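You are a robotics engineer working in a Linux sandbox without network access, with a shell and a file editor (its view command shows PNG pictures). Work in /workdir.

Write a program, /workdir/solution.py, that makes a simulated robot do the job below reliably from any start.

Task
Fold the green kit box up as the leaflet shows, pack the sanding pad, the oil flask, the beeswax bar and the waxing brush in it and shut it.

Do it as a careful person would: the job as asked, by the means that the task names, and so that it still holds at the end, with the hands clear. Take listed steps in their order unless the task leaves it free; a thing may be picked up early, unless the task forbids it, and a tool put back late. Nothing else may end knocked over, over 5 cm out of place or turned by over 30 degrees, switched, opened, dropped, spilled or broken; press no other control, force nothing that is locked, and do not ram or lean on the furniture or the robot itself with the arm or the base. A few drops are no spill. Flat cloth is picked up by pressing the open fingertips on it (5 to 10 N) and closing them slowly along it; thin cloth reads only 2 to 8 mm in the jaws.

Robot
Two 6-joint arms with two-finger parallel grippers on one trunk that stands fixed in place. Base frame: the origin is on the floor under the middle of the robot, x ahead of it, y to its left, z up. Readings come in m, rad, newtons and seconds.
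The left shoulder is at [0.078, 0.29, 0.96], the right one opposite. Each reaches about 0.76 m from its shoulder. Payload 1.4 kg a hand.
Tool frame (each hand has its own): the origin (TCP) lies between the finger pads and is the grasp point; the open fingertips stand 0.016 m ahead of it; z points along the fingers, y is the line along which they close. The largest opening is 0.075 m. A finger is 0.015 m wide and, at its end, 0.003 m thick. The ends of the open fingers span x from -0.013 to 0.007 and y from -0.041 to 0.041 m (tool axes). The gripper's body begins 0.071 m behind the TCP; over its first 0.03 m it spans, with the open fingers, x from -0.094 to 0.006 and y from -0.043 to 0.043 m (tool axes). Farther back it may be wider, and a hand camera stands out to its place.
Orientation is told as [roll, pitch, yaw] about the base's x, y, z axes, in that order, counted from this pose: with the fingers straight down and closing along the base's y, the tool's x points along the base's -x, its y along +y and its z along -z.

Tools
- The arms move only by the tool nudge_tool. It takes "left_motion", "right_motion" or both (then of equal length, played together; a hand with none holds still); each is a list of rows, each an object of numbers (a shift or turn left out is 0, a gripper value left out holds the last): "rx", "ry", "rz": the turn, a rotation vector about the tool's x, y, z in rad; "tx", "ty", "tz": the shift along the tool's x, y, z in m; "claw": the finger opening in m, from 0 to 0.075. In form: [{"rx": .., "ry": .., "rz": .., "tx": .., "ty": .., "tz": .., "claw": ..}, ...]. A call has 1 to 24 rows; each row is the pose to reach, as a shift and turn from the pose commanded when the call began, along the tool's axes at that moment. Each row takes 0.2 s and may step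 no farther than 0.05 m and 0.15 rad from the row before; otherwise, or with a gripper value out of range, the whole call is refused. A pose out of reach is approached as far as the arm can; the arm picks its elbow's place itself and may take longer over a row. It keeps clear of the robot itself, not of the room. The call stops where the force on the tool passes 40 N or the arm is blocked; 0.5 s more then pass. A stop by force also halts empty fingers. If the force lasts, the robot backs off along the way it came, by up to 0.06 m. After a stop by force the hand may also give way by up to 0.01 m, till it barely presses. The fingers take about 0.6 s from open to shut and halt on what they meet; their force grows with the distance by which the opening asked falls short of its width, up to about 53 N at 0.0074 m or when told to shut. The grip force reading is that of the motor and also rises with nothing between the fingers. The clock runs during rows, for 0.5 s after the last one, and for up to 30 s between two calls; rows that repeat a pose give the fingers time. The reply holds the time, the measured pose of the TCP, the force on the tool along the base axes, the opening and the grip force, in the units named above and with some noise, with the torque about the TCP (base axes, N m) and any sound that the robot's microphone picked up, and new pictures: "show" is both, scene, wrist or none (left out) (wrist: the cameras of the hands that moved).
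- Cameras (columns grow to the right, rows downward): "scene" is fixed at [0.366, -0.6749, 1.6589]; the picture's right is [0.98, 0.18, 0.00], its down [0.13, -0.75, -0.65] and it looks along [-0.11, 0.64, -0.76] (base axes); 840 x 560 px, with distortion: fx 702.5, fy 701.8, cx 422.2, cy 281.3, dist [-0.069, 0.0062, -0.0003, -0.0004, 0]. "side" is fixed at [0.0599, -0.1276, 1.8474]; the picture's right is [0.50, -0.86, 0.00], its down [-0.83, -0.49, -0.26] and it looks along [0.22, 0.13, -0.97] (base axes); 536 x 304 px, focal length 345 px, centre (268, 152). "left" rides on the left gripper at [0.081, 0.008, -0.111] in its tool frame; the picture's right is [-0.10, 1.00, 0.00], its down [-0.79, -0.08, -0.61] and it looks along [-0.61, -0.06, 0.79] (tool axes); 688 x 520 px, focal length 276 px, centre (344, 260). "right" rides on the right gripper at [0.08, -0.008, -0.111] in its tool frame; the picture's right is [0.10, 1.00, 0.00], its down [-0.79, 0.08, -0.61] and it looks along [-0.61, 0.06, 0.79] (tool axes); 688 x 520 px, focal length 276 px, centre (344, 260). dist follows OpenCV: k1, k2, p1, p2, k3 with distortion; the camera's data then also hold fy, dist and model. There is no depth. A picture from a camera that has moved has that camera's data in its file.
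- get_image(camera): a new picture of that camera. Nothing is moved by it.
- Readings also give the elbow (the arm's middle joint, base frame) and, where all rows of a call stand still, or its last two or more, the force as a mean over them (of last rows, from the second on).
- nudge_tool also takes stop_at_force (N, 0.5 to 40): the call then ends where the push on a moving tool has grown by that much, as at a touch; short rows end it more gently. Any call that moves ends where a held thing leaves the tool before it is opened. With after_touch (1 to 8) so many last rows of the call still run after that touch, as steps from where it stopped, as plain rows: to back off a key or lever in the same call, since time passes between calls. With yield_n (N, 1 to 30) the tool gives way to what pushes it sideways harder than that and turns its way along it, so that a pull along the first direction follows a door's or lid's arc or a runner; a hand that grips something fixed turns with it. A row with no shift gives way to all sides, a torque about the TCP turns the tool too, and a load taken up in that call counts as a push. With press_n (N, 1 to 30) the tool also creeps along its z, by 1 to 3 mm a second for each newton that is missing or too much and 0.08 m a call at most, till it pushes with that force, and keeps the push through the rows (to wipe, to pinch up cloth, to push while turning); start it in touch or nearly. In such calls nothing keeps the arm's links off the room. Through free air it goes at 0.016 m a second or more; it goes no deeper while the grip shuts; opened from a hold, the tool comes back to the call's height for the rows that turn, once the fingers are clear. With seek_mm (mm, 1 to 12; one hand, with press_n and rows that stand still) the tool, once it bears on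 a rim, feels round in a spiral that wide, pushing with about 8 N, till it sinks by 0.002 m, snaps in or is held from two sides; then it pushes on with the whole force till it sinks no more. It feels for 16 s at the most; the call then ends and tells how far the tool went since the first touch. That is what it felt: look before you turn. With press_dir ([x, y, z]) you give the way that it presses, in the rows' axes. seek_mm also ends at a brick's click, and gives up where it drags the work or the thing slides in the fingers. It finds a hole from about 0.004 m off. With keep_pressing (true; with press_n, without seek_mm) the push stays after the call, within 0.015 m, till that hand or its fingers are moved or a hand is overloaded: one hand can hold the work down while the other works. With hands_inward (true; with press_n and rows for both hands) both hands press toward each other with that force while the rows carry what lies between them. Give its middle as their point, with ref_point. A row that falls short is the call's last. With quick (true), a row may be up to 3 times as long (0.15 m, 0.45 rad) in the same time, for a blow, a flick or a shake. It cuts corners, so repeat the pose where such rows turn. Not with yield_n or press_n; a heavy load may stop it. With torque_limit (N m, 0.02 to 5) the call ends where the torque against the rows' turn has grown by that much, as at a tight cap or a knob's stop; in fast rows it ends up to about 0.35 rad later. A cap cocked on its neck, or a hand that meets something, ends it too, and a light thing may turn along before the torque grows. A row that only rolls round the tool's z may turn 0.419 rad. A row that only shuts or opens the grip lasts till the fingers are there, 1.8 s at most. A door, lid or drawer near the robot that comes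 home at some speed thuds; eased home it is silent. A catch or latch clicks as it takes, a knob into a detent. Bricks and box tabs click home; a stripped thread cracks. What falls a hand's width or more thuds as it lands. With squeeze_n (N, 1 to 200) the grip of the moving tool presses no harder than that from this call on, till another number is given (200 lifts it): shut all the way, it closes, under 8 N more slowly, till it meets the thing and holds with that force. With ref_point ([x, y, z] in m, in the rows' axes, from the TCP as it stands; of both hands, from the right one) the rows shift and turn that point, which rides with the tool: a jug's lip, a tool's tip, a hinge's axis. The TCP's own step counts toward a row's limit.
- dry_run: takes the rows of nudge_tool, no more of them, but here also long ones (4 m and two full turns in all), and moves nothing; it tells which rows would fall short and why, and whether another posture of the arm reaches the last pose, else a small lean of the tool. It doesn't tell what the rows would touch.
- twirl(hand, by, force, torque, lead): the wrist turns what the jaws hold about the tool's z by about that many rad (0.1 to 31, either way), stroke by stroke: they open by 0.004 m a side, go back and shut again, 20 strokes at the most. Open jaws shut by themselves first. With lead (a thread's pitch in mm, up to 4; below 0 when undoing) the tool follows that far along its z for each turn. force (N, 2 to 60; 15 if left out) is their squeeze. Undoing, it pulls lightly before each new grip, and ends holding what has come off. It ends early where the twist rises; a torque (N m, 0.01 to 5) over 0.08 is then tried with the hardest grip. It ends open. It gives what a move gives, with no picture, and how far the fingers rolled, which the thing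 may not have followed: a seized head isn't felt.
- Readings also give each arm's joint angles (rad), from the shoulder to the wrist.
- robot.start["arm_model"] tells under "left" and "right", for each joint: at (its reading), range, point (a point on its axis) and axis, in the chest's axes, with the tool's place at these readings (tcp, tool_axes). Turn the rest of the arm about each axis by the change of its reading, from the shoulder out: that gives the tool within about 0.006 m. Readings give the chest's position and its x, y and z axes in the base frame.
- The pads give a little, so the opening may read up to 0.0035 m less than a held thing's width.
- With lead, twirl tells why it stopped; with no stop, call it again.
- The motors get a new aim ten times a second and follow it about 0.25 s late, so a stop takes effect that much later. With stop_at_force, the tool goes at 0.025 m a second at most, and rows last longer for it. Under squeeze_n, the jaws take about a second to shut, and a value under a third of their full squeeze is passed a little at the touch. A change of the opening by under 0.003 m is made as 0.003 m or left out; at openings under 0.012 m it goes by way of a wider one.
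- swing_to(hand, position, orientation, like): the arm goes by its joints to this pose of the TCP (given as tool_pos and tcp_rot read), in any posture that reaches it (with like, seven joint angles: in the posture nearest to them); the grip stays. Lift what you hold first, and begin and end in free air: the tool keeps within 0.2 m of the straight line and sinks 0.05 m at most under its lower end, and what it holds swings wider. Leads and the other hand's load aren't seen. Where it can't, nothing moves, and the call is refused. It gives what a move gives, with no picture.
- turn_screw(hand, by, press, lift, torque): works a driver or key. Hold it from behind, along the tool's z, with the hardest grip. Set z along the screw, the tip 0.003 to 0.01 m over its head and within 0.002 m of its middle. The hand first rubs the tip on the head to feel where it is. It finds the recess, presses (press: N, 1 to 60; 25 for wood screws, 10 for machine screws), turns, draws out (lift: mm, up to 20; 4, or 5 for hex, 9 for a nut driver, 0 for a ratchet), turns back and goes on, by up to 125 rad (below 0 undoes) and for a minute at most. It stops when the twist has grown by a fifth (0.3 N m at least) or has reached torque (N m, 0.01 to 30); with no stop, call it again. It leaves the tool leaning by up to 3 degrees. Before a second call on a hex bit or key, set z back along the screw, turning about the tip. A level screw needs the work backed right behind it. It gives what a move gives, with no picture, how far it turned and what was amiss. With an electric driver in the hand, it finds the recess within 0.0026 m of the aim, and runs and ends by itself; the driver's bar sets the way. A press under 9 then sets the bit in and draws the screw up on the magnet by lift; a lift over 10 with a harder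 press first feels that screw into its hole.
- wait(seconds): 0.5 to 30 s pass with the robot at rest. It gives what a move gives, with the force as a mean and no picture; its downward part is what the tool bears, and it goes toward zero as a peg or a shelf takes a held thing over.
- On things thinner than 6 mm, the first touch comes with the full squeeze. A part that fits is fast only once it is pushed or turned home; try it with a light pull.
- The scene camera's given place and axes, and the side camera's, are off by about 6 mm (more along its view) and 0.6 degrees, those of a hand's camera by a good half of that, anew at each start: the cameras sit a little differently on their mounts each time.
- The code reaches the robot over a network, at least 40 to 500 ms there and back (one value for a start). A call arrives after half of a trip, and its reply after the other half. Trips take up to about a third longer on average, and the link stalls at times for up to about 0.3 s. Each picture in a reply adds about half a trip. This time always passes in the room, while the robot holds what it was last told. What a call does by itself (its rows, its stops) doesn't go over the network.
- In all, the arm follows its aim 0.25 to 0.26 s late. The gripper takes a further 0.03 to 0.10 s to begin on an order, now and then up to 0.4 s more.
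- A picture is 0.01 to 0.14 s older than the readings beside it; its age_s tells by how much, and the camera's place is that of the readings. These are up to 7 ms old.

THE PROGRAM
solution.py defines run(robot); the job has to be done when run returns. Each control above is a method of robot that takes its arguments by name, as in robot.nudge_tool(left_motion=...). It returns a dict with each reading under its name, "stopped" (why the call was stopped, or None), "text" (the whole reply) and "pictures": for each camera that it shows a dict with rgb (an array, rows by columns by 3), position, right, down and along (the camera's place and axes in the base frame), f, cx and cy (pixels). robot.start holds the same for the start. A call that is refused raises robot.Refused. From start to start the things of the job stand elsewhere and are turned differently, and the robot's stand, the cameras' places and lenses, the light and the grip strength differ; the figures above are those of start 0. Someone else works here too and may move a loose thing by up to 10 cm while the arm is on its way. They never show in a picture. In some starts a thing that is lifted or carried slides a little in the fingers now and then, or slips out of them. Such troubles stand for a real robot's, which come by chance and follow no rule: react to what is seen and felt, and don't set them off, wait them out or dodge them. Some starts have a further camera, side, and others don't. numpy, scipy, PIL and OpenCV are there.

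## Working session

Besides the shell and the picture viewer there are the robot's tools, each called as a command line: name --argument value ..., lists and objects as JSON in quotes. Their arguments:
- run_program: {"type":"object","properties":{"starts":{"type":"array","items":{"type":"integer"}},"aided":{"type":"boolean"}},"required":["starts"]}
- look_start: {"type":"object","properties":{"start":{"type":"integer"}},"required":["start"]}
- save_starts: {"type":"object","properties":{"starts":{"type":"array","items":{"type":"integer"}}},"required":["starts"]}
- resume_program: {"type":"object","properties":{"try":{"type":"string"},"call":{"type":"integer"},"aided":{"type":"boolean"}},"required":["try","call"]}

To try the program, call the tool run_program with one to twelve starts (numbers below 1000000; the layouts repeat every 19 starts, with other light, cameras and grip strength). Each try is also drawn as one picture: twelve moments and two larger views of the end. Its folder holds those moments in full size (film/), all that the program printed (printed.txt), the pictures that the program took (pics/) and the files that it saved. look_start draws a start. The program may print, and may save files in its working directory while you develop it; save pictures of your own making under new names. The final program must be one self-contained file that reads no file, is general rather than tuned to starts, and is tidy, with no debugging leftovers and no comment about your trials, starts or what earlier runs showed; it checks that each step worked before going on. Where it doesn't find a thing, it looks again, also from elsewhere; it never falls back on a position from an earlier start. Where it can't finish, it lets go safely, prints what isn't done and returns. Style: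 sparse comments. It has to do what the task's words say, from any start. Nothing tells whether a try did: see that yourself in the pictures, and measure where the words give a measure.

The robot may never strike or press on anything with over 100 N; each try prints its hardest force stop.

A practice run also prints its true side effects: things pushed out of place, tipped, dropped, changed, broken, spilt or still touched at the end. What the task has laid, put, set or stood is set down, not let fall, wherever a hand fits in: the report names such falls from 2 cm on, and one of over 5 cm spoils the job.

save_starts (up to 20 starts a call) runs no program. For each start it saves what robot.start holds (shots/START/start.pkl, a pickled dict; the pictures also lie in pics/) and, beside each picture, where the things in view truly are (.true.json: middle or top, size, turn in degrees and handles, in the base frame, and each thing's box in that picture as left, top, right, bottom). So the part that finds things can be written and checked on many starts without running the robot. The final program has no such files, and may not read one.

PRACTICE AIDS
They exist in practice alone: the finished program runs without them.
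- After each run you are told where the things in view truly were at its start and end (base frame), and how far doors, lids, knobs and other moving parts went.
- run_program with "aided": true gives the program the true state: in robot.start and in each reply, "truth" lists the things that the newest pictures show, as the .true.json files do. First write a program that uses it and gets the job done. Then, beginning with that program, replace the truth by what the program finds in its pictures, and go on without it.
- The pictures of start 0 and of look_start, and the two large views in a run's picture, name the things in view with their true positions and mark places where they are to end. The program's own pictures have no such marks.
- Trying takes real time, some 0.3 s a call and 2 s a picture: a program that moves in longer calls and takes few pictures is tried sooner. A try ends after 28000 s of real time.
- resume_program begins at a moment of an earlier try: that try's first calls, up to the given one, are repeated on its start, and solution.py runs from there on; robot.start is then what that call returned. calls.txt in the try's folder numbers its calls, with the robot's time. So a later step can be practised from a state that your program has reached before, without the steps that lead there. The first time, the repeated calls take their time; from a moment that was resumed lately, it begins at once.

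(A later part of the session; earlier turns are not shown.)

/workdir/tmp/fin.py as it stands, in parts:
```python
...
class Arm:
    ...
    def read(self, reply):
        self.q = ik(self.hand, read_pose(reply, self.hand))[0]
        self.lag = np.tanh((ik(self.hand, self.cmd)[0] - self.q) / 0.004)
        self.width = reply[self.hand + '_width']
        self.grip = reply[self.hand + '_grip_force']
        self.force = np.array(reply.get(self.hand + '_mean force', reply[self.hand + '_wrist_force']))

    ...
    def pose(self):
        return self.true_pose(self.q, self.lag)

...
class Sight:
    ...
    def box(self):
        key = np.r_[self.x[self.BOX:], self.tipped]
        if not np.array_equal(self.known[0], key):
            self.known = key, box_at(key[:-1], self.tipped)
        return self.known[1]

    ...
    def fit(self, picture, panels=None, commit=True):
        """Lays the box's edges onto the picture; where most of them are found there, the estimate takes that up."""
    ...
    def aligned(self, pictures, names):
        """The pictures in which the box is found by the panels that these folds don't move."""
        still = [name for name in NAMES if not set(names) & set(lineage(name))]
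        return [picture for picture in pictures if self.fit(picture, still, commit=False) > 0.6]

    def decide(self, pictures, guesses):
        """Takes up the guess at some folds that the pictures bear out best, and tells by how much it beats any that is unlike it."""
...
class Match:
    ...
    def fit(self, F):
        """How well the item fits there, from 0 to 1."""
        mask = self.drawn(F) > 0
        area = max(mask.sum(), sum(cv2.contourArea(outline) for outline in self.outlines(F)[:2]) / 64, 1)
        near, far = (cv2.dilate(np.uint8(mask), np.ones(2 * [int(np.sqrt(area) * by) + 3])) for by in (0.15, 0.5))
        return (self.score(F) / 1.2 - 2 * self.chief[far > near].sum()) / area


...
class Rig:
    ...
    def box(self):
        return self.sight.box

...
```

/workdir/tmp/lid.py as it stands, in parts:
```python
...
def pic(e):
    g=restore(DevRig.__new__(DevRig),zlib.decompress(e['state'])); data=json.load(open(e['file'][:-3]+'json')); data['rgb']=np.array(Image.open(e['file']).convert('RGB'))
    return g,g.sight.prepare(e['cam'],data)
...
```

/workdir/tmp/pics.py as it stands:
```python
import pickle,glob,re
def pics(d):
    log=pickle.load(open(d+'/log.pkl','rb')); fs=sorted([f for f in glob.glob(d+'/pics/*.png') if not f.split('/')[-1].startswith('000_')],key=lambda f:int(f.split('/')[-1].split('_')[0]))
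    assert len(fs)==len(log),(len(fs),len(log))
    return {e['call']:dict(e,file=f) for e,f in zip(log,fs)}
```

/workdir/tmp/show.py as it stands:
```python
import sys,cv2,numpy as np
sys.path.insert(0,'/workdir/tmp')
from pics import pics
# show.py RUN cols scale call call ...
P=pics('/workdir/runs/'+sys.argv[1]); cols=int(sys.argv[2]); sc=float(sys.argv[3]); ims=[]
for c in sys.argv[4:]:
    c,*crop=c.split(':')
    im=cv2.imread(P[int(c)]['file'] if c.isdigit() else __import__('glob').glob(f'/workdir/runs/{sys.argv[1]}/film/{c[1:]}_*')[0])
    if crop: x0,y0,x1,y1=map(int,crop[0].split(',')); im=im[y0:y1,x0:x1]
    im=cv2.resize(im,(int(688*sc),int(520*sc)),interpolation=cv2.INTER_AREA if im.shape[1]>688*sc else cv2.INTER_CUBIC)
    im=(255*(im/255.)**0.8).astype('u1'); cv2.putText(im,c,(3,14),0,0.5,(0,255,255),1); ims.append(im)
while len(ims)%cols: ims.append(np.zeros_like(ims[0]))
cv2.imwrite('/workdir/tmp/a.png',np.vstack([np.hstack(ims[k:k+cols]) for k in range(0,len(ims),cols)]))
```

```bash
cd /workdir && sed -n 1,45p src/box.py | cut -c1-200; grep -n "ITEMS = " -A8 src/items.py | cut -c1-220; grep -h "press the lid" -A6 runs/05[1-5]_*/log.txt | grep -v SWING | cut -c1-170 | sed 's/fw=.*iw=[0-9]*//; s/ls=[0-9]*//; s/lfe=[0-9]*//' | head -24; grep -h "^ITEMS" runs/055_start{121,129,115}/log.txt runs/054_start108/log.txt; ls runs/055_start129/film
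```

```text
# ---------------------------------------------------------------- the box
# Flat, in mm: the base's middle is the origin, the front wall lies toward +y and the lid toward -y.
TABLE = 0.74
CARD = 0.003


def panel_table():
    """For each panel: its parent, a point of its crease, the way it runs from there, and its outline."""
    def rect(x0, x1, y0, y1):
        return [(x0, y0), (x1, y0), (x1, y1), (x0, y1)]
    wing = [(87.1, -134), (96, -136), (105.5, -142.3), (114.5, -152.8), (123.3, -166.5), (131.8, -183), (131.8, -242.4), (87.1, -259.5)]
    ear = [(95, 70.8), (142.6, 70.8), (142.6, 112), (132.7, 131), (95, 131)]
    table = {
        'base': (None, (0, 0), (1, 0), rect(-91.5, 91.5, -74.1, 74.1)),
        'front wall': ('base', (0, 74.1), (0, 1), rect(-92.8, 92.8, 74.1, 127)),
        'wall top': ('front wall', (0, 127), (0, 1), rect(-88.8, 88.8, 127, 134)),
        'inner wall': ('wall top', (0, 134), (0, 1), [(-88.6, 134), (88.6, 134), (85.3, 186), (-85.3, 186)]),
        'back wall': ('base', (0, -74.1), (0, -1), rect(-91.8, 91.8, -127.1, -74.1)),
        'lid': ('back wall', (0, -127.1), (0, -1), rect(-87.3, 87.3, -264.9, -127.1)),
        'flap': ('lid', (0, -264.9), (0, -1), [(-82, -264.9), (82, -264.9), (71.5, -309.4), (-71.5, -309.4)])}
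    for s, name in ((1, 'left'), (-1, 'right')):
        table[name + ' side'] = ('base', (91.5 * s, 0), (s, 0), rect(91.5 * s, 144.6 * s, -72.2, 72.2))
        table[name + ' wing'] = ('lid', (87.1 * s, -212), (s, 0), [(x * s, y) for x, y in wing])
        for t, end in ((1, 'front'), (-1, 'back')):
            table[f'{name} {end} ear'] = (name + ' side', (118.8 * s, 70.8 * t), (0, t), [(x * s, y * t) for x, y in ear])
    return table


class Panel:
    """Its own frame lies in the crease, x running out along the card and z out of its inner face."""

    def __init__(self, parent, pivot, out, outline):
        self.parent = parent
        self.flat = frame(np.c_[[*out, 0], [-out[1], out[0], 0], EZ], np.r_[pivot, 1.5] / 1000)
        self.outline = apply(inv(self.flat), np.c_[outline, np.full(len(outline), 1.5)] / 1000)
        self.low, self.high = self.outline.min(0) - EZ * CARD / 2, self.outline.max(0) + EZ * CARD / 2
        self.length, self.width = self.high[0], self.high[1] - self.low[1]


PANELS = {name: Panel(*entry) for name, entry in panel_table().items()}
LINKS = {name: inv(PANELS[p.parent].flat) @ p.flat if p.parent else p.flat for name, p in PANELS.items()}
SIDES = ('left side', 'right side')
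FRONT = ('front wall', 'wall top', 'inner wall')
19:ITEMS = {'sanding pad': Item((66, 40, 18), [('blue', block(-33, 33, 20, 0, 18))], [('blue', block(-33, 33, 9, 0, 40))]),
20-         'oil flask': Item((71, 36, 19), [('black', block(23, 35, 6, 5, 14)), ('brown', block(-34.5, 20, 16.5, 5, 15)), ('white', block(-27.5, 12, 11, 19, 19))],
21-                           [('black', block(23, 35, 6, 5, 14)), ('amber', block(-34.5, 20, 16.5, 5, 17))], -0.006),
22-         'beeswax bar': Item((60, 34, 18), [('yellow', block(-30, 30, 17, 0, 18))]),
23-         'waxing brush': Item((68, 28, 19), [('red', block(-34, 34, 14, 9, 19))], [('red', block(-34, 34, 5.5, 0, 28))])}
24-
25-
26-def ramp(x, a, b):
27-    return np.clip((x - a) / (b - a), 0, 1)
l press the lid ('lid', (0.11, 0), -122, 38, 180) cost 0.2 reach 0.0 {}
  STOPPED stopped in row 8 (left hand): the force on the tool passed its limit at 41 N (the readings are from after the stop); the commanded pose is now the measured one
  STOP call 878 left rows 8 q [-32.3  20.6 114.6  47.3 -38.8 -84.3] last [-30.2  30.  119.7  38.3 -31.4 -86.1]
SETBACK stopped in row 8 (left hand): the force on the tool passed its limit at 41 N (the readings are from after the stop); the commanded pose is now the measured one
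--
l press the lid ('lid', (0.11, 0), -142, 38, 45) cost 0.5 reach 0.0 {'box': -1}
   903 l li:94 err [13.7 -0.3 31.6] load [  3.7   1.2 -24.7] w 0/0 g 40  bw=86 li=76 fl=91  lw=93  lbe=89 rs=89 rw=88 rfe=90 rbe=89 | 0.393 0.
=> 919  bw=86 li=76 fl=91  lw=93  lbe=89 rs=89 rw=88 rfe=90 rbe=89 | 0.393 0.176 -178 || m 0 v0 pose [-3.1 -3.5] 0.3 wt:85/89 iw:95/91 li:72/7
GOAL [365.  157.5] 0.0  bw=86 li=76 fl=91  lw=93  lbe=89 rs=89 rw=88 rfe=90 rbe=89 | 0.393 0.176 -178
l shift the box ('right side', 0.035, 0, 1) cost 0.8 reach 0.0 {}
--
l press the lid ('lid', (0.11, 0), 124, 38, 180) cost 0.5 reach 0.0 {}
  STOPPED stopped in row 9 (left hand): the arm was blocked (hand on something outside); the commanded pose is now the measured one
  STOP call 988 left rows 9 q [ -7.1  17.1 131.8  -3.7  35.5  46.4] last [ -5.5  23.8 136.4  13.2  22.8  46.8]
SETBACK stopped in row 9 (left hand): the arm was blocked (hand on something outside); the commanded pose is now the measured one
--
l press the lid ('lid', (0.11, 0), 123, 38, 180) cost 0.5 reach 0.0 {}
  STOPPED stopped in row 3 (left hand): the force on the tool passed its limit at 40 N (the readings are from after the stop); the commanded pose is now the measured one
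  STOP call 1013 left rows 9 q [ -6.4  11.3 128.   18.1  28.7  46.7] last [ -5.3  24.1 136.7  14.2  22.8  47.9]
SETBACK stopped in row 3 (left hand): the force on the tool passed its limit at 40 N (the readings are from after the stop); the commanded pose is now the measured one
--
l press the lid ('lid', (0.11, 0), 184, 38, 135) cost 0.5 reach 0.0 {}
  STOPPED stopped in row 4 (left hand): the force on the tool passed its limit at 40 N (the readings are from after the stop); the commanded pose is now the measured one
  STOP call 1038 left rows 10 q [-27.3   9.8 133.    8.4 -17.6  22. ] last [-26.2  23.3 141.6   2.9 -10.6  19.6]
ITEMS ('pad', array([-41.,  23.,  12.])) ('flask', array([-43., -28.,  12.])) ('bar', array([ 37., -27.,  12.])) ('brush', array([37., 23., 12.]))
ITEMS ('pad', array([-42.,  26.,  12.])) ('flask', array([-42., -27.,  12.])) ('bar', array([ 38., -28.,  12.])) ('brush', array([37., 24., 12.]))
ITEMS ('pad', array([-42.,  22.,  12.])) ('flask', array([-53., -29.,  12.])) ('bar', array([ 39., -29.,  12.])) ('brush', array([34., 21., 12.]))
ITEMS ('pad', array([-42.,  23.,  12.])) ('flask', array([-52., -31.,  12.])) ('bar', array([ 39., -29.,  12.])) ('brush', array([34., 21., 12.]))
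ITEMS ('pad', array([42., 24., 12.])) ('flask', array([-41., -30.,  12.])) ('bar', array([ 43., -29.,  12.])) ('brush', array([-41.,  20.,  12.]))
ITEMS ('pad', array([43., 25., 12.])) ('flask', array([-41., -30.,  12.])) ('bar', array([ 44., -29.,  12.])) ('brush', array([-40.,  21.,  12.]))
ITEMS ('pad', array([-37.,  21.,  12.])) ('flask', array([-38., -31.,  12.])) ('bar', array([ 37., -28.,  12.])) ('brush', array([33., 24., 12.]))
ITEMS ('pad', array([-37.,  23.,  12.])) ('flask', array([-38., -30.,  12.])) ('bar', array([ 36., -29.,  12.])) ('brush', array([33., 24., 12.]))
00_0s.png
01_97s.png
02_302s.png
03_488s.png
04_701s.png
05_942s.png
06_1182s.png
07_1351s.png
08_1400s.png
09_1563s.png
10_1667s.png
11_1710s.png
```

```bash
cd /workdir && sed -n '/^def is_packed/,/^class/p' src/pack.py | cut -c1-200; sed -n '/^def pack(/,$p' src/pack.py | cut -c1-200;  awk '/MARK folded/{f=1} /MARK packed/{exit} f&&!/^   [0-9]+ [lr] /' runs/055_start129/log.txt | sed 's/fw=.*|/|/' | cut -c1-190 | head -50
```

```text
def is_packed(rig, name):
    p = apply(inv(rig.box.pose), corners(name, rig.items[name]))[:, :2]
    return (p > ROOM[0]).all() and (p < ROOM[1]).all()


def filling(name, F):
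    """The item as spheres."""
    item = ITEMS[name]
    pts = list(product(np.linspace(-1, 1, 5) * (item.high[0] - 0.008), np.linspace(-1, 1, 3) * (item.high[1] - 0.008), [0.01]))
    return np.c_[apply(F, pts), np.full(len(pts), 0.009)]


def berths(rig, name):
    """Free places in the tray, each with a dislike: those of two rows of two, else any other, else on top of the rest."""
    floor = rig.box.pose @ frame(p=CARD * EZ)
    rows = [(-20 * y, floor @ frame(p=(x, y, 0))) for x, y in BERTHS]
    others = [(2.0, floor @ frame(turn(EZ, yaw), (x, y, 0))) for x, y, yaw in product(np.linspace(-0.06, 0.06, 7), np.linspace(-0.045, 0.035, 6), (0, 90))]
    for places in (rows, others):
        places = [(dislike, F) for dislike, F in places if rig.item_gaps(filling(name, F)).min() > 0.001
                  and (np.abs(apply(inv(floor), corners(name, F))[:, :2] - ROOM.mean(0)) < np.diff(ROOM, axis=0) / 2 - 0.004).all()]
        if places:
            return places[:8]
    return [(0.0, F @ frame(p=ITEMS[under].height * EZ)) for under, F in rig.items.items() if under != name and is_packed(rig, under)]


def way_stations(rig):
    """Free places on the table."""
    places = []
    for x, y in product(np.arange(rig.edge + 0.06, rig.leaflet[0, 3] - 0.05, 0.04), np.arange(rig.span[0], rig.span[1] - 0.04, 0.04)):
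        column = np.array([(x, y, TABLE + z, 0.04) for z in np.arange(0.01, 0.15, 0.03)])
        if min(gaps(column).min() for gaps in (rig.box.gaps, rig.item_gaps, rig.leaflet_gaps)) > 0.015:
            places += [frame(turn(EZ, yaw), (x, y, TABLE)) for yaw in range(0, 180, 45)]
    return places


def grip_pose(name, grip):
    """The hand's pose in the item's frame, and the item's width between the jaws."""
    item, (yaw, pitch, roll) = ITEMS[name], grip
    width, middle = (item.width, item.middle) if yaw % 180 == 0 else (item.length, 0.0)
    T = at_point(turn(EZ, yaw) @ DOWN @ turn(EY, pitch) @ turn(EX, roll), (middle, 0, 0.01), (-0.001, 0, 0.008))
    return shifted(T, EZ * (0.003 - apply(T, finger_points(width + 0.008, 0))[:, 2].min())), width


def taking(name, F, grip, lift=0.0, room=0.022):
    T, width = grip_pose(name, grip)
    return Step(shifted(F @ T, lift * EZ), min(OPEN, width + room), exempt=0.012)


def leaving(name, hand, grip, place, lift=0.0, slip=0.0):
    """Where the reach asks for it, the hand leans toward its arm, and the item comes down on an edge."""
    G, flip, lean = place
    own, width = grip_pose(name, grip)
    own = shifted(own, -slip * EX)
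    F = frame(turn(unit(np.cross(EZ, BASES[hand] - G[:3, 3])), lean) @ G[:3, :3] @ turn(EZ, flip), G[:3, 3])
    lowest = min(corners(name, F)[:, 2].min(), apply(F @ own, finger_points(width + 0.008, 0))[:, 2].min() - 0.002)
    return Step(shifted(F @ own, (G[2, 3] - lowest + lift) * EZ), min(OPEN, width + 0.01), exempt=0.012, spare=0.005)


class Porter:
def pack(rig):
    let_go(rig)
    failures, unsure, cramped = dict.fromkeys(ITEMS, 0), list(ITEMS), set()
    for _ in range(22):
        try:
            find_items(rig, unsure)
            unsure = []
            if all(is_packed(rig, name) for name in ITEMS):
                look_down_at(rig, HANDS[int(rig.box.pose[1, 3] < 0)], rig.box.pose[:3, 3])
                see_items(rig, rig.worker, ITEMS)
            loose = [name for name in ITEMS if not is_packed(rig, name)]
            if not loose:
                return
            name = rig.wanted = min(loose, key=lambda name: (failures[name], -rig.items[name][1, 3]))
            rig.tries, unsure = failures[name], [name]
            failures[name] += 1
            cost, plan = Porter(rig, name).to_tray()
            if cost > 8 and rig.box.gaps(filling(name, rig.items[name])).min() < 0.05 and name not in cramped:
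                cramped.add(name)
                make_way(rig)
            elif plan:
                carry(rig, name, *plan)
                unsure = []
            elif rig.tries or len(loose) == 1:
                draw_nearer(rig, name)
            else:
                unsure = []
        except Setback as why:
            say('SETBACK', why)
            rig.rise(rig.worker)
        rig.wanted = None
    raise Trouble('could not pack the ' + ', the '.join(name for name in ITEMS if not is_packed(rig, name)))
MARK folded 732 t 1374.1 | 0.420 0.136 -180
  733 see r
  735 see r pad [-0.  3.] 1 bar [-3.  3.] -1
  737 see r flask [2. 4.] -1
  739 see r brush [-3. -5.] -1
r carry sanding pad (0, -12, 0) [-40.  22.] (0, 13) cost 1.3
  745 see r pad [-4.  5.] 1
  748 see r pad [-3.  4.] 1
  grip 38 26.8
  slip 2 fit 0.73 [-0.4  0.1 10.6]
  765 see r pad [1. 0.] -1
r carry oil flask (180, -40, 0) [-40. -31.] (180, 0) cost 6.3
  771 see r flask [1. 4.] -0
  774 see r flask [-16.   4.] 179
  grip 35 27.6
  slip -12 fit -0.17 [ 6.4 -0.3 11.7]
  791 see r
r carry beeswax bar (0, -12, 0) [ 40. -31.] (0, 13) cost 4.0
  797 see r bar [-1.  3.] 1
  800 see r bar [-1.  1.] 8
  grip 33 26.6
  slip 4 fit 0.71 [9.6 0.8 9.8]
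  817 see r bar [-1.  1.] -1
r carry waxing brush (0, -12, 0) [40. 22.] (0, 25) cost 5.2
  822 see r brush [-3.  1.] -1
  825 see r brush [-3.  2.] -2
  grip 27 27.0
  slip -0 fit 0.63 [-3.2  1.8 10.6]
  842 see r brush [-4.  2.] -0
  846 see l pad [0. 3.] 1 flask [-13.   2.] 180 bar [-1.  2.] 1 brush [-2.  2.] -1
```

```bash
cd /workdir && export OMP_NUM_THREADS=1 OPENBLAS_NUM_THREADS=1; python3 tmp/show.py 055_start129 3 0.62 771 774 846 && sed -n 25,117p src/items.py | cut -c1-220; cat tmp/it.py; sed -n 1,12p src/pack.py | cut -c1-200; grep -h "see [lr].*flask" runs/05[1-5]_*/log.txt | grep -o "flask \[[^]]*\] *-*[0-9]*" | awk '{a=$NF<0?-$NF:$NF; n++; if(a>90)k++} END{print n,k}'
```

```text
def ramp(x, a, b):
    return np.clip((x - a) / (b - a), 0, 1)


def colours(picture):
    """How well each pixel matches each colour, judged against the table's wood."""
    red, green, blue = np.log(picture.rgb + 8).transpose(2, 0, 1)
    u, v, light = red - green - 0.14, blue - green + 0.12, green - 5.07
    wood = (np.hypot(u, v) < 0.12) & (light > -0.5)
    if wood.sum() > 2000:
        u, v, light = (x - np.median(x[wood]) for x in (u, v, light))
    yellow, glossy = (ramp(-v, *limits) * ramp(np.abs(u - 0.05), 0.32, 0.22) for limits in ((0.22, 0.42), (0.09, 0.17)))
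    return {'blue': ramp(v, 0.26, 0.42) * ramp(-u, 0.18, 0.3),
            'yellow': glossy * cv2.dilate(cv2.blur(yellow, (3, 3)), np.ones((45, 45))),
            'red': ramp(u, 0.24, 0.44),
            'brown': ramp(u, 0.04, 0.16) * ramp(-light, 0.15, 0.45),
            'amber': ramp(u, 0.14, 0.24) * ramp(u, 0.58, 0.48) * ramp(-light, 0.3, 0.5) * ramp(-v, 0.03, 0.12),
            'white': ramp(v - u, 0.06, 0.18) * ramp(light, -0.2, 0.05) * ramp(np.hypot(u + 0.14, v - 0.13), 0.28, 0.18),
            'black': ramp(-light, 0.4, 0.8) * ramp(u, -0.45, -0.3) * ramp(v - u, 0.05, 0.2)}


def ground(box, eye, ray):
    """The frame, where the ray meets it, of what a thing seen along the ray lies on."""
    for name in ('lid', 'back wall', 'base'):
        F = box.frames[name] @ frame(p=EZ * CARD / 2)
        point = eye + ray * ((F[:3, 3] - eye) @ F[:3, 2] + 0.012) / (ray @ F[:3, 2]) - 0.012 * F[:3, 2]
        if F[2, 2] > 0.7 and within(PANELS[name].outline, apply(inv(F), point)):
            return frame(F[:3, :3], point)
    return frame(p=eye + ray * (TABLE + 0.012 - eye[2]) / ray[2] - 0.012 * EZ)


class Match:
    """Lays an item's looks onto the part of a picture round the frame F, leaving out what the box's panels screen."""

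    def __init__(self, picture, C, box, item, F, shades):
        self.picture, self.C, self.item, clear = picture, C, item, picture.clear.copy()
        for name, P in box.frames.items():
            outline = apply(P, PANELS[name].outline)
            if np.prod(apply(inv(P), [C[:3, 3], apply(F, 0.012 * EZ)])[:, 2]) < 0 and apply(inv(C), outline)[:, 2].min() > 0.01:
                cv2.fillConvexPoly(clear, np.int32(picture.project(C, outline)), 0)
        around = picture.project(C, apply(F, block(-65, 65, 65, 0, 20)))
        self.corner, end = np.clip([around.min(0), around.max(0)], 0, clear.shape[::-1]).astype(int)
        part = np.s_[self.corner[1]:end[1], self.corner[0]:end[0]]
        self.clear, self.chief = clear[part], shades[item.looks[-1][0]][part]
        self.gains = [0 * self.clear] + [(2 * shades[colour][part] - 0.8) * self.clear for colour, _ in item.looks]

    def outlines(self, F):
        return [cv2.convexHull(np.int32(8 * (self.picture.project(self.C, apply(F, corners)) - self.corner))) for _, corners in self.item.looks]

    def drawn(self, F):
        mask = np.zeros(self.clear.shape, np.uint8)
        for i, outline in enumerate(self.outlines(F)):
            cv2.fillConvexPoly(mask, outline, i + 1, shift=3)
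        return mask

    def score(self, F):
        return np.choose(self.drawn(F), self.gains).sum()

    def refined(self, F):
        for scale in (4, 4, 4, 2, 2, 1, 1, 0.5):
            F = max((F @ frame(turn(EZ, 2 * yaw), (x / 1000, y / 1000, 0)) for x, y, yaw in scale * np.vstack([np.zeros(3), np.eye(3), -np.eye(3)])), key=self.score)
        return F

    def fit(self, F):
        """How well the item fits there, from 0 to 1."""
        mask = self.drawn(F) > 0
        area = max(mask.sum(), sum(cv2.contourArea(outline) for outline in self.outlines(F)[:2]) / 64, 1)
        near, far = (cv2.dilate(np.uint8(mask), np.ones(2 * [int(np.sqrt(area) * by) + 3])) for by in (0.15, 0.5))
        return (self.score(F) / 1.2 - 2 * self.chief[far > near].sum()) / area


def spot_items(sight, picture, names):
    """For each of these items, the best match in the picture: its fit and its pose."""
    C, shades, found = sight.camera(picture.camera), colours(picture), {}
    for name, item in [(name, ITEMS[name]) for name in names] + [(name, ITEMS[name].toppled) for name in names if ITEMS[name].toppled]:
        if item is not ITEMS[name] and found.get(name, (0,))[0] > 0.5:
            continue
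        colour, corners = item.looks[-1]
        _, _, stats, centres = cv2.connectedComponentsWithStats(np.uint8(cv2.blur(shades[colour], (3, 3)) * picture.clear > 0.45))
        for size, uv in zip(stats[1:, 4], centres[1:]):
            ray = unit(picture.on_plane(C, uv, TABLE)[0] - C[:3, 3])
            if size < 20 or ray[2] > -0.3:
                continue
            F = ground(sight.box, C[:3, 3], ray)
            expected = cv2.contourArea(cv2.convexHull(np.float32(picture.project(C, apply(F, corners)))))
            if 0.3 < size / expected < 2.5 and 0.14 < F[0, 3] < 0.95 and abs(F[1, 3]) < 0.65:
                match = Match(picture, C, sight.box, item, F, shades)
                pose = match.refined(max((F @ frame(turn(EZ, yaw)) @ frame(p=-item.middle * EX) for yaw in range(0, 360, 20)), key=match.score))
                pose = max(pose, match.refined(pose @ item.reversed), key=match.score)
                if match.fit(pose) > max(found.get(name, (0,))[0], 0.33) + 0.09 * (item is not ITEMS[name]):
                    found[name] = match.fit(pose), pose
    return found
import pickle,numpy as np,sys
np.set_printoptions(precision=3,suppress=True,linewidth=170)
d=sys.argv[1]; rec,_=pickle.load(open('/workdir/runs/'+d+'/record.pkl','rb')); last={}
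for r in rec:
    for x in r['reply'].get('truth') or []:
        if x['name'] in sys.argv[2:]:
            c=np.r_[x['centre'][:2],x['yaw'],x.get('tilt') or 0]; k=x['name']
            if k not in last or np.abs((c-last[k][1])*[1,1,.002,.001]).max()>0.008: print(k,last.get(k,(0,))[0],'->',r['call'],c); last[k]=[r['call'],c]
            last[k][0]=r['call']


# ---------------------------------------------------------------- packing
ROOM = np.array([(-0.085, -0.072), (0.085, 0.06)])  # of the tray's floor, clear of where the wings and the flap come down
BERTHS = [(x, y) for y in (0.022, -0.031) for x in (0.04, -0.04)]
SQUEEZE = 28


def corners(name, F):
    return apply(F, list(product(*zip(ITEMS[name].low, ITEMS[name].high))))


329 24
```

View /workdir/tmp/a.png

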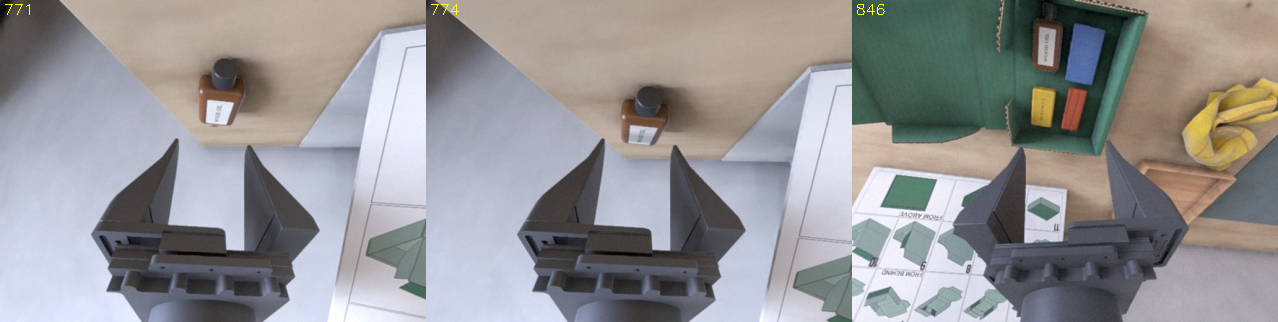

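```bash
cd /workdir && for d in runs/05[1245]_*; do s=$(awk '/^MARK cal/{printf "| "} /carry oil flask/{printf "C "} /see [lr].*flask/{match($0,/flask \[[^]]*\] *-?[0-9]+/); x=substr($0,RSTART,RLENGTH); n=split(x,a," "); v=a[n]; v=v<0?-v:v; printf "%s ", (v>90?"REV":"ok")}' $d/log.txt); case "$s" in *REV*) echo $(basename $d) $s;; esac; done; sed -n '/^def carry(/,/^def pack(/p' src/pack.py | cut -c1-210 | head -90; sed -n 1,18p src/items.py | cut -c1-200
```

```text
051_start62 ok | ok C ok ok ok C REV REV C REV REV ok C ok C ok ok
054_start105 ok | ok C ok ok C REV REV C REV REV REV C REV REV REV C REV REV REV
054_start113 ok | ok REV REV REV REV REV REV REV
055_start129 ok | ok C ok REV REV
def carry(rig, name, hand, grip, place):
    rig.worker = hand
    backward = pick_up(rig, name, hand, grip)
    back = rig.items[name] @ frame(turn(EZ, 180 * backward)), 0, 0
    for goal in (place, place, back, back):
        try:
            return set_down(rig, name, hand, grip, backward, goal)
        except Setback as why:
            if not rig.carrying or rig.arms[hand].width < 0.008:
                raise
            say('SETBACK', why)
            rig.ease(hand, [Step(rig.arms[hand].goal)], rows=2)
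    raise Setback(f'could not set the {name} down')


def make_room(rig):
    """Puts an item aside that keeps the box from a much better place."""
    let_go(rig)
    for rig.tries in range(3):
        rig.wanted = None
        now, trials = best_place(rig)[0], []
        for rig.wanted in ITEMS if now > 4 else ():
            trials.append((*best_place(rig), rig.wanted))
        cost, goal, rig.wanted = min(trials, key=lambda trial: trial[0], default=(now, None, None))
        plan = cost < now - 3 and goal is not None and Porter(rig, rig.wanted).aside(goal)
        if not plan:
            break
        try:
            carry(rig, rig.wanted, *plan)
        except Setback as why:
            say('SETBACK', why)
            rig.rise(rig.worker)
            find_items(rig, ITEMS)
    rig.wanted = None


def make_way(rig):
    """Draws the box away from an item that lies too near it to be gripped."""
    packed = {name: inv(rig.box.pose) @ rig.items.pop(name) for name in ITEMS if is_packed(rig, name)}
    rig.wanted = None
    try:
        square_up(rig, 30)
    finally:
        rig.items.update({name: rig.box.pose @ F for name, F in packed.items()})


def pack(rig):


# ---------------------------------------------------------------- the things to pack
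def block(x0, x1, half, z0, z1):
    return np.array(list(product((x0, x1), (-half, half), (z0, z1)))) / 1000


class Item:
    """Its frame lies under its middle, x along it. Its looks are coloured blocks, drawn one over the other; the last one is sought first."""

    def __init__(self, size, looks, toppled=None, middle=0.0):
        self.length, self.width, self.height = np.array(size) / 1000
        self.high = np.array([self.length / 2, self.width / 2, self.height])
        self.low = self.high * [-1, -1, 0]
        self.looks, self.middle, self.toppled = looks, middle, toppled and Item(size, toppled, middle=middle)
        self.reversed = frame(turn(EZ, 180), 2 * middle * EX)
```

```bash
cd /workdir && cat tmp/lid.py | cut -c1-220 | head -40; sed -n 25,61p src/dev.py | cut -c1-220; sed -n 89,97p src/dev.py | cut -c1-220; for d in runs/05[45]_*; do awk -v d=$(basename $d) '/shut the lid/{s++} s==1&&/look scene/&&!t{match($0,/li:[0-9]+\/[0-9]+/); out=out" | "$1" "$5" "(RSTART?substr($0,RSTART,RLENGTH):"-"); match($0,/fl:[0-9]+\/[0-9]+/); out=out" "(RSTART?substr($0,RSTART,RLENGTH):"-"); l=1} s==1&&l&&!t&&/^   [0-9]+ r|^   [0-9]+ l/{match($0,/li=[0-9]+/); out=out" "substr($0,RSTART+3,RLENGTH-3)} s==1&&/fl:113 err/{t=1} END{if(s)print d,out}' $d/log.txt | cut -c1-200; done; for d in runs/05[1245]_*; do awk -v d=$(basename $d) '/fold the front wall/{s++} s==1&&/SETBACK|^=>/&&!k{k=1; o=$0} s==1&&k==1&&/^=>/{k=2; o=substr(o,1,70)" "substr($0,1,28)} END{if(s>1)print d,s,o}' $d/log.txt; done
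```

```text
exec(open('/workdir/tmp/off.py').read())
from pics import pics
import json; from PIL import Image
def pic(e):
    g=restore(DevRig.__new__(DevRig),zlib.decompress(e['state'])); data=json.load(open(e['file'][:-3]+'json')); data['rgb']=np.array(Image.open(e['file']).convert('RGB'))
    return g,g.sight.prepare(e['cam'],data)
def test(run,base,calls):
    P=pics('/workdir/runs/'+run); g,_=pic(P[base]); ps=[pic(P[c]) for c in calls if c in P]
    g.true,g.things=ps[-1][0].true,ps[-1][0].things
    for _,p in ps: p.pixel=np.linalg.norm(g.box.pose[:3,3]-p.pose[:3,3])/p.focal[0]
    t=time.time(); g.sight.match_outline([p for _,p in ps],LID_SHAPES)
    print(run,[p.camera for _,p in ps],f'{time.time()-t:.1f}s',{k:(g.box.angles[k],round(g.true[k])) for k in SHUT},g.errors()[:26], 'fit',[round(g.sight.fit(p,commit=False),2) for _,p in ps])
if __name__=='__main__':
  test('045_start25',1067,[1067,1068]); test('045_start25',1067,[1068]); test('045_start25',1067,[1080,1081,1082,1083]); test('045_start25',1067,[1080,1081,1082,1083,1090,1091])
  test('045_start37',756,[756,757]); test('045_start37',756,[769,770,771,772]); test('045_start37',756,[757]); test('045_start37',756,range(840,846));
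  test('045_start36',881,[881,882]); test('045_start36',881,[882])
def dump(g):
    d = {k: v for k, v in g.__dict__.items() if k not in ('robot', 'reply', 'arms', 'sight', 'holding', 'log', 'record')}
    s = g.holding
    d.update(arm_dicts={h: dict(a.__dict__) for h, a in g.arms.items()}, sight_dict={k: v for k, v in g.sight.__dict__.items() if k not in ('arms', 'known', 'last', 'lenses')}, hold_state=s and (s.T, s.claw, s.push, s.po
    return pickle.dumps(d)
def restore(g, data):
    g.__dict__.update(pickle.loads(data))
    g.arms = {h: Arm.__new__(Arm) for h in HANDS}; g.sight = Sight.__new__(Sight)
    g.sight.__dict__.update(g.__dict__.pop('sight_dict'), arms=g.arms, known=(None, None), lenses={h: Lens(h, dict(f=276, cx=344, cy=260, rgb=np.zeros((520, 688), bool))) for h in HANDS})
    for k, v in dict(items={}, wanted=None, carrying=None, worker='right', span=None).items(): g.__dict__.setdefault(k, v)
    g.__dict__.setdefault('edge', g.leaflet[0, 3] - DEPTH)
    for h, d in g.__dict__.pop('arm_dicts').items(): g.arms[h].__dict__.update(d, x=g.sight.x[Sight.PARTS[h]])
    s = g.__dict__.pop('hold_state'); g.holding = s and Step(*s)
    return g
class DevRig(Rig):
    parts = 1; verbose = True; blind = False; help = False; tries = 0; dice = np.random.default_rng(0)
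    def __init__(self, robot, state=None):
        self.calls = 0; self.true = dict.fromkeys(PANELS, 0.0); self.things = {}; self.log = []
        if state: restore(self, zlib.decompress(base64.b64decode(state))); self.clicks = 0; self.reply = robot.start
        else: Rig.__init__(self, robot)
        self.record = []; self.robot = Spy(robot, self)
        self.calls -= 1; self.seen(robot.start)
    def mark(self, name):
        open(f'ck_{name}_{self.calls}.txt', 'w').write(base64.b64encode(zlib.compress(dump(self))).decode())
        say('MARK', name, self.calls, 't', self.time, self.status())
        if name in ('packed', 'shut') and 'green kit box' in self.things: say('ITEMS', *[(k.split()[1], (apply(inv(self.true_pose()), t['centre']) * 1000).round()) for k, t in self.things.items() if k in ITEMS])
    def seen(self, r):
        self.calls += 1; self.time = r.get('time', getattr(self, 'time', 0))
        if 'click' in r['text'] or 'thud' in r['text']: say('  SOUND', [l for l in r['text'].split('\n') if 'click' in l or 'thud' in l])
        for x in r.get('truth') or []:
            if 'now' in x: self.true[x['name'][14:].replace('lid wing', 'wing').replace('lid flap', 'flap')] = x['now']
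            else: self.things[x['name']] = x
        t = {x['name'][14:]: x for x in r.get('truth') or []}
        if 'back wall' not in t and not self.sight.tipped and 'centre' in t.get('lid flap', {}):
            b = rad(np.arange(0, 92, 0.5)); l, f = rad(self.true['lid']), rad(self.true['flap']); B = self.true_pose(); c = apply(inv(B), t['lid flap']['centre'])
            z = 0.0015 + .053 * np.sin(b) + .1378 * np.sin(b + l) + .0222 * np.sin(b + l + f); y = -.0741 - .053 * np.cos(b) - .1378 * np.cos(b + l) - .0222 * np.cos(b + l + f)
            self.true['back wall'] = deg(b[np.argmin((z - c[2]) ** 2 + (y - c[1]) ** 2)])
    def pictures(self, *cams):
        out = Rig.pictures(self, *cams)
        for i, p in enumerate(out): self.log.append(dict(cam=p.camera, call=self.calls - len(out) + 1 + i, state=zlib.compress(dump(self))))
        return out
    def look(self, *cams):
        tips = {h: apply(inv(self.box.pose), tip_of(self.arms[h].pose)) for h in cams if h in HANDS}
        f = max(self.sight.fit(picture) for picture in self.pictures(*cams))
        say(f'  {self.calls} look', *cams, f'{f:.2f}', *[(apply(inv(self.box.pose), tip_of(self.arms[h].pose)) - t) * 1000 for h, t in tips.items()], self.errors())
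        return f > 0.6
054_start101  | 845 0.97 - - 58 | 848 0.97 - - 58 58 58 58 62 62 62 62 62 62 67 67
054_start103  | 950 0.96 - fl:50/45 58 | 953 0.96 - fl:49/45 58 58 61 61 68 68 67 67 67 67 67 67
054_start104  | 871 0.72 li:60/56 fl:53/50 57 | 874 0.71 - fl:53/50 57 57 58 58 62 62 63 63 61 61 61 61
054_start106  | 925 0.92 - - 57 | 928 0.95 - - 57 57 57 57 61 61 62 62 63 63 66 66
054_start108  | 801 0.97 - - 60 | 804 1.00 - - 60 60 61 61 68 68 68 68 66 66 66 66
054_start97  | 936 0.90 - fl:48/41 59 | 939 0.87 - fl:47/41 59 59 60 60 64 64 65 65 65 65 67 67
054_start99  | 1077 0.83 - -    2 4 4 6 7 7 7 10 15 26 35 46 54 54 | 1099 0.87 li:59/55 - 56 | 1102 0.88 - - 56 56 56 56 58 58 60 60 61 61 66 66
055_start115  | 811 0.78 li:57/50 - 62 | 814 0.71 - - 63 63 63 63 66 66 68 68 68 68 70 70
055_start119  | 864 0.87 - - 56 | 867 0.89 - - 57 57 57 57 59 59 62 62 62 62 67 67
055_start121  | 887 0.97 - - 59 | 890 1.00 - - 59 59 61 61 65 65 65 65 65 65 68 68
055_start126  | 754 0.89 - - 62 | 757 0.75 li:58/62 - 62 63 62 62 63 63 66 66 68 68 68 68
055_start128  | 790 0.77 - fl:47/40 62 | 793 0.83 - fl:47/40 62 63 63 63 68 68 70 70 69 69 69 69
055_start129  | 911 0.90 - - 57 | 914 0.93 - - 57 57 58 58 62 62 62 62 62 62 64 64
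055_start130  | 846 0.97 - - 53 | 849 0.83 li:60/53 fl:47/51 51 51 48 48 44 44 43 43 44 44 40 40
055_start131  | 759 0.70 - - 56 | 762 0.69 - - 56 56 56 56 57 57 57 57 57 57 63 63
055_start132  | 827 0.79 - fl:54/49 59 | 830 0.79 - fl:54/49 59 59 60 60 65 65 65 65 65 65 67 67
051_start66 5 SETBACK stopped in row 3 (right hand): the arm was blocked (hand on so => 323 fw=52 wt=30 iw=74 ls=
051_start67 2 SETBACK stopped in row 3 (right hand): the arm was blocked; the comman => 270 fw=51 wt=24 iw=61 ls=
051_start74 2 SETBACK stopped in row 3 (right hand): the arm was blocked; the commanded pose is now the measured one
052_start93 6 SETBACK the front wall has not come between the jaws => 345 fw=10 iw=36 ls=77 lfe
054_start101 2 SETBACK stopped in row 2 (left hand): the held thing left the tool; th => 325 fw=51 wt=28 iw=71 ls=
054_start105 2 SETBACK stopped in row 2 (left hand): the held thing left the tool; th => 313 fw=52 wt=16 iw=75 ls=
054_start110 3 SETBACK stopped in row 2 (left hand): the held thing left the tool; th => 356 fw=52 wt=21 iw=75 ls=
054_start113 2 SETBACK the left hand did not go where it was told => 305 fw=54 iw=42 ls=77 lfe
054_start95 2 SETBACK stopped in row 2 (left hand): the held thing left the tool; th => 345 fw=52 wt=22 iw=72 ls=
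055_start116 6 SETBACK stopped in row 2 (left hand): the held thing left the tool; th => 337 fw=52 wt=28 iw=75 ls=
055_start117 6 SETBACK the left hand did not go where it was told => 306 fw=16 wt=52 iw=16 ls=
055_start124 5 SETBACK stopped in row 2 (left hand): the force on the tool passed its => 369 fw=90 wt=91 iw=88 ls=
055_start129 2 SETBACK stopped in row 2 (left hand): the held thing left the tool; th => 357 fw=52 wt=21 iw=74 ls=
```

```bash
cd /workdir && export OMP_NUM_THREADS=1 OPENBLAS_NUM_THREADS=1; cat > tmp/tk.py <<'E'
__name__='x'
exec(open('/workdir/tmp/lid.py').read())
import glob,re
def t(run,c):
    P=pics('/workdir/runs/'+run); g,p1=pic(P[c]); _,p0=pic(P[c-1]); ps=[p0,p1]
    for p in ps: p.pixel=np.linalg.norm(g.box.pose[:3,3]-p.pose[:3,3])/p.focal[0]
    a=dict(g.box.angles); t0=time.time()
    ok=g.sight.aligned(ps,['lid','flap'])
    gs=[{'lid':l,'flap':f} for l,f in product(range(44,74,2),range(-5,86,6))]
    m=g.sight.decide(ok,gs) if ok else 0
    b=dict(g.box.angles)
    for p in ok: g.sight.fit(p)
    e=g.box.angles
    print(run,c,len(ok),f'{time.time()-t0:.1f}s m{m:.0f}',*[f"{k}: was {a[k]:.0f} dec {b[k]:.0f} fit {e[k]:.0f} true {g.true[k]:.0f} |" for k in ('back wall','lid','flap')])
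for run,c in eval(sys.argv[1]): t(run,c)
E
awk '/shut the lid/{s++} s>1&&/look scene/{printf "%s ", $1}' runs/055_start130/log.txt; echo
(python3 tmp/tk.py "[('055_start130',849),('055_start115',814),('055_start126',757),('055_start131',762),('055_start128',793),('055_start132',830),('055_start129',914)]" &
python3 tmp/tk.py "[('054_start101',848),('054_start103',953),('054_start104',874),('054_start97',939),('054_start99',1102),('055_start119',867),('055_start121',890)]"; wait) 2>&1 | tail -20
```

```text
906 909 918 955 964 979 982 991 1026 1044 1047 1056 1114 1117 1149 1164 1167 1176 1217 1226 1244 1247 1256 1291 1309 1312 1321 
055_start130 849 2 2.1s m6 back wall: was 90 dec 90 fit 90 true 90 | lid: was 59 dec 56 fit 56 true 53 | flap: was 47 dec 37 fit 38 true 51 |
055_start115 814 0 0.1s m0 back wall: was 85 dec 85 fit 85 true 90 | lid: was 57 dec 57 fit 57 true 62 | flap: was 56 dec 56 fit 56 true 54 |
055_start126 757 2 2.3s m4 back wall: was 88 dec 88 fit 88 true 90 | lid: was 59 dec 68 fit 67 true 62 | flap: was 52 dec 31 fit 33 true 52 |
055_start131 762 0 0.1s m0 back wall: was 90 dec 90 fit 90 true 90 | lid: was 58 dec 58 fit 58 true 56 | flap: was 54 dec 54 fit 54 true 55 |
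055_start128 793 2 2.4s m6 back wall: was 88 dec 88 fit 88 true 90 | lid: was 57 dec 68 fit 67 true 62 | flap: was 47 dec 31 fit 32 true 40 |
055_start132 830 1 1.2s m1 back wall: was 88 dec 88 fit 88 true 90 | lid: was 59 dec 62 fit 62 true 59 | flap: was 54 dec 55 fit 55 true 49 |
055_start129 914 1 1.1s m5 back wall: was 88 dec 88 fit 88 true 90 | lid: was 59 dec 60 fit 60 true 57 | flap: was 52 dec 49 fit 49 true 52 |
054_start101 848 2 2.3s m5 back wall: was 89 dec 89 fit 89 true 90 | lid: was 58 dec 60 fit 60 true 58 | flap: was 52 dec 49 fit 49 true 52 |
054_start103 953 2 2.2s m5 back wall: was 90 dec 90 fit 90 true 90 | lid: was 57 dec 60 fit 59 true 58 | flap: was 50 dec 37 fit 38 true 45 |
054_start104 874 1 1.1s m3 back wall: was 87 dec 87 fit 87 true 90 | lid: was 60 dec 64 fit 64 true 57 | flap: was 53 dec 37 fit 37 true 50 |
054_start97 939 1 1.1s m0 back wall: was 87 dec 87 fit 88 true 90 | lid: was 59 dec 62 fit 62 true 59 | flap: was 48 dec 43 fit 43 true 41 |
054_start99 1102 1 1.1s m5 back wall: was 87 dec 87 fit 87 true 90 | lid: was 59 dec 62 fit 62 true 56 | flap: was 55 dec 43 fit 44 true 58 |
055_start119 867 1 1.2s m2 back wall: was 88 dec 88 fit 88 true 90 | lid: was 59 dec 60 fit 60 true 56 | flap: was 52 dec 49 fit 49 true 51 |
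055_start121 890 1 1.0s m0 back wall: was 89 dec 89 fit 89 true 90 | lid: was 59 dec 62 fit 62 true 59 | flap: was 47 dec 37 fit 37 true 46 |
```

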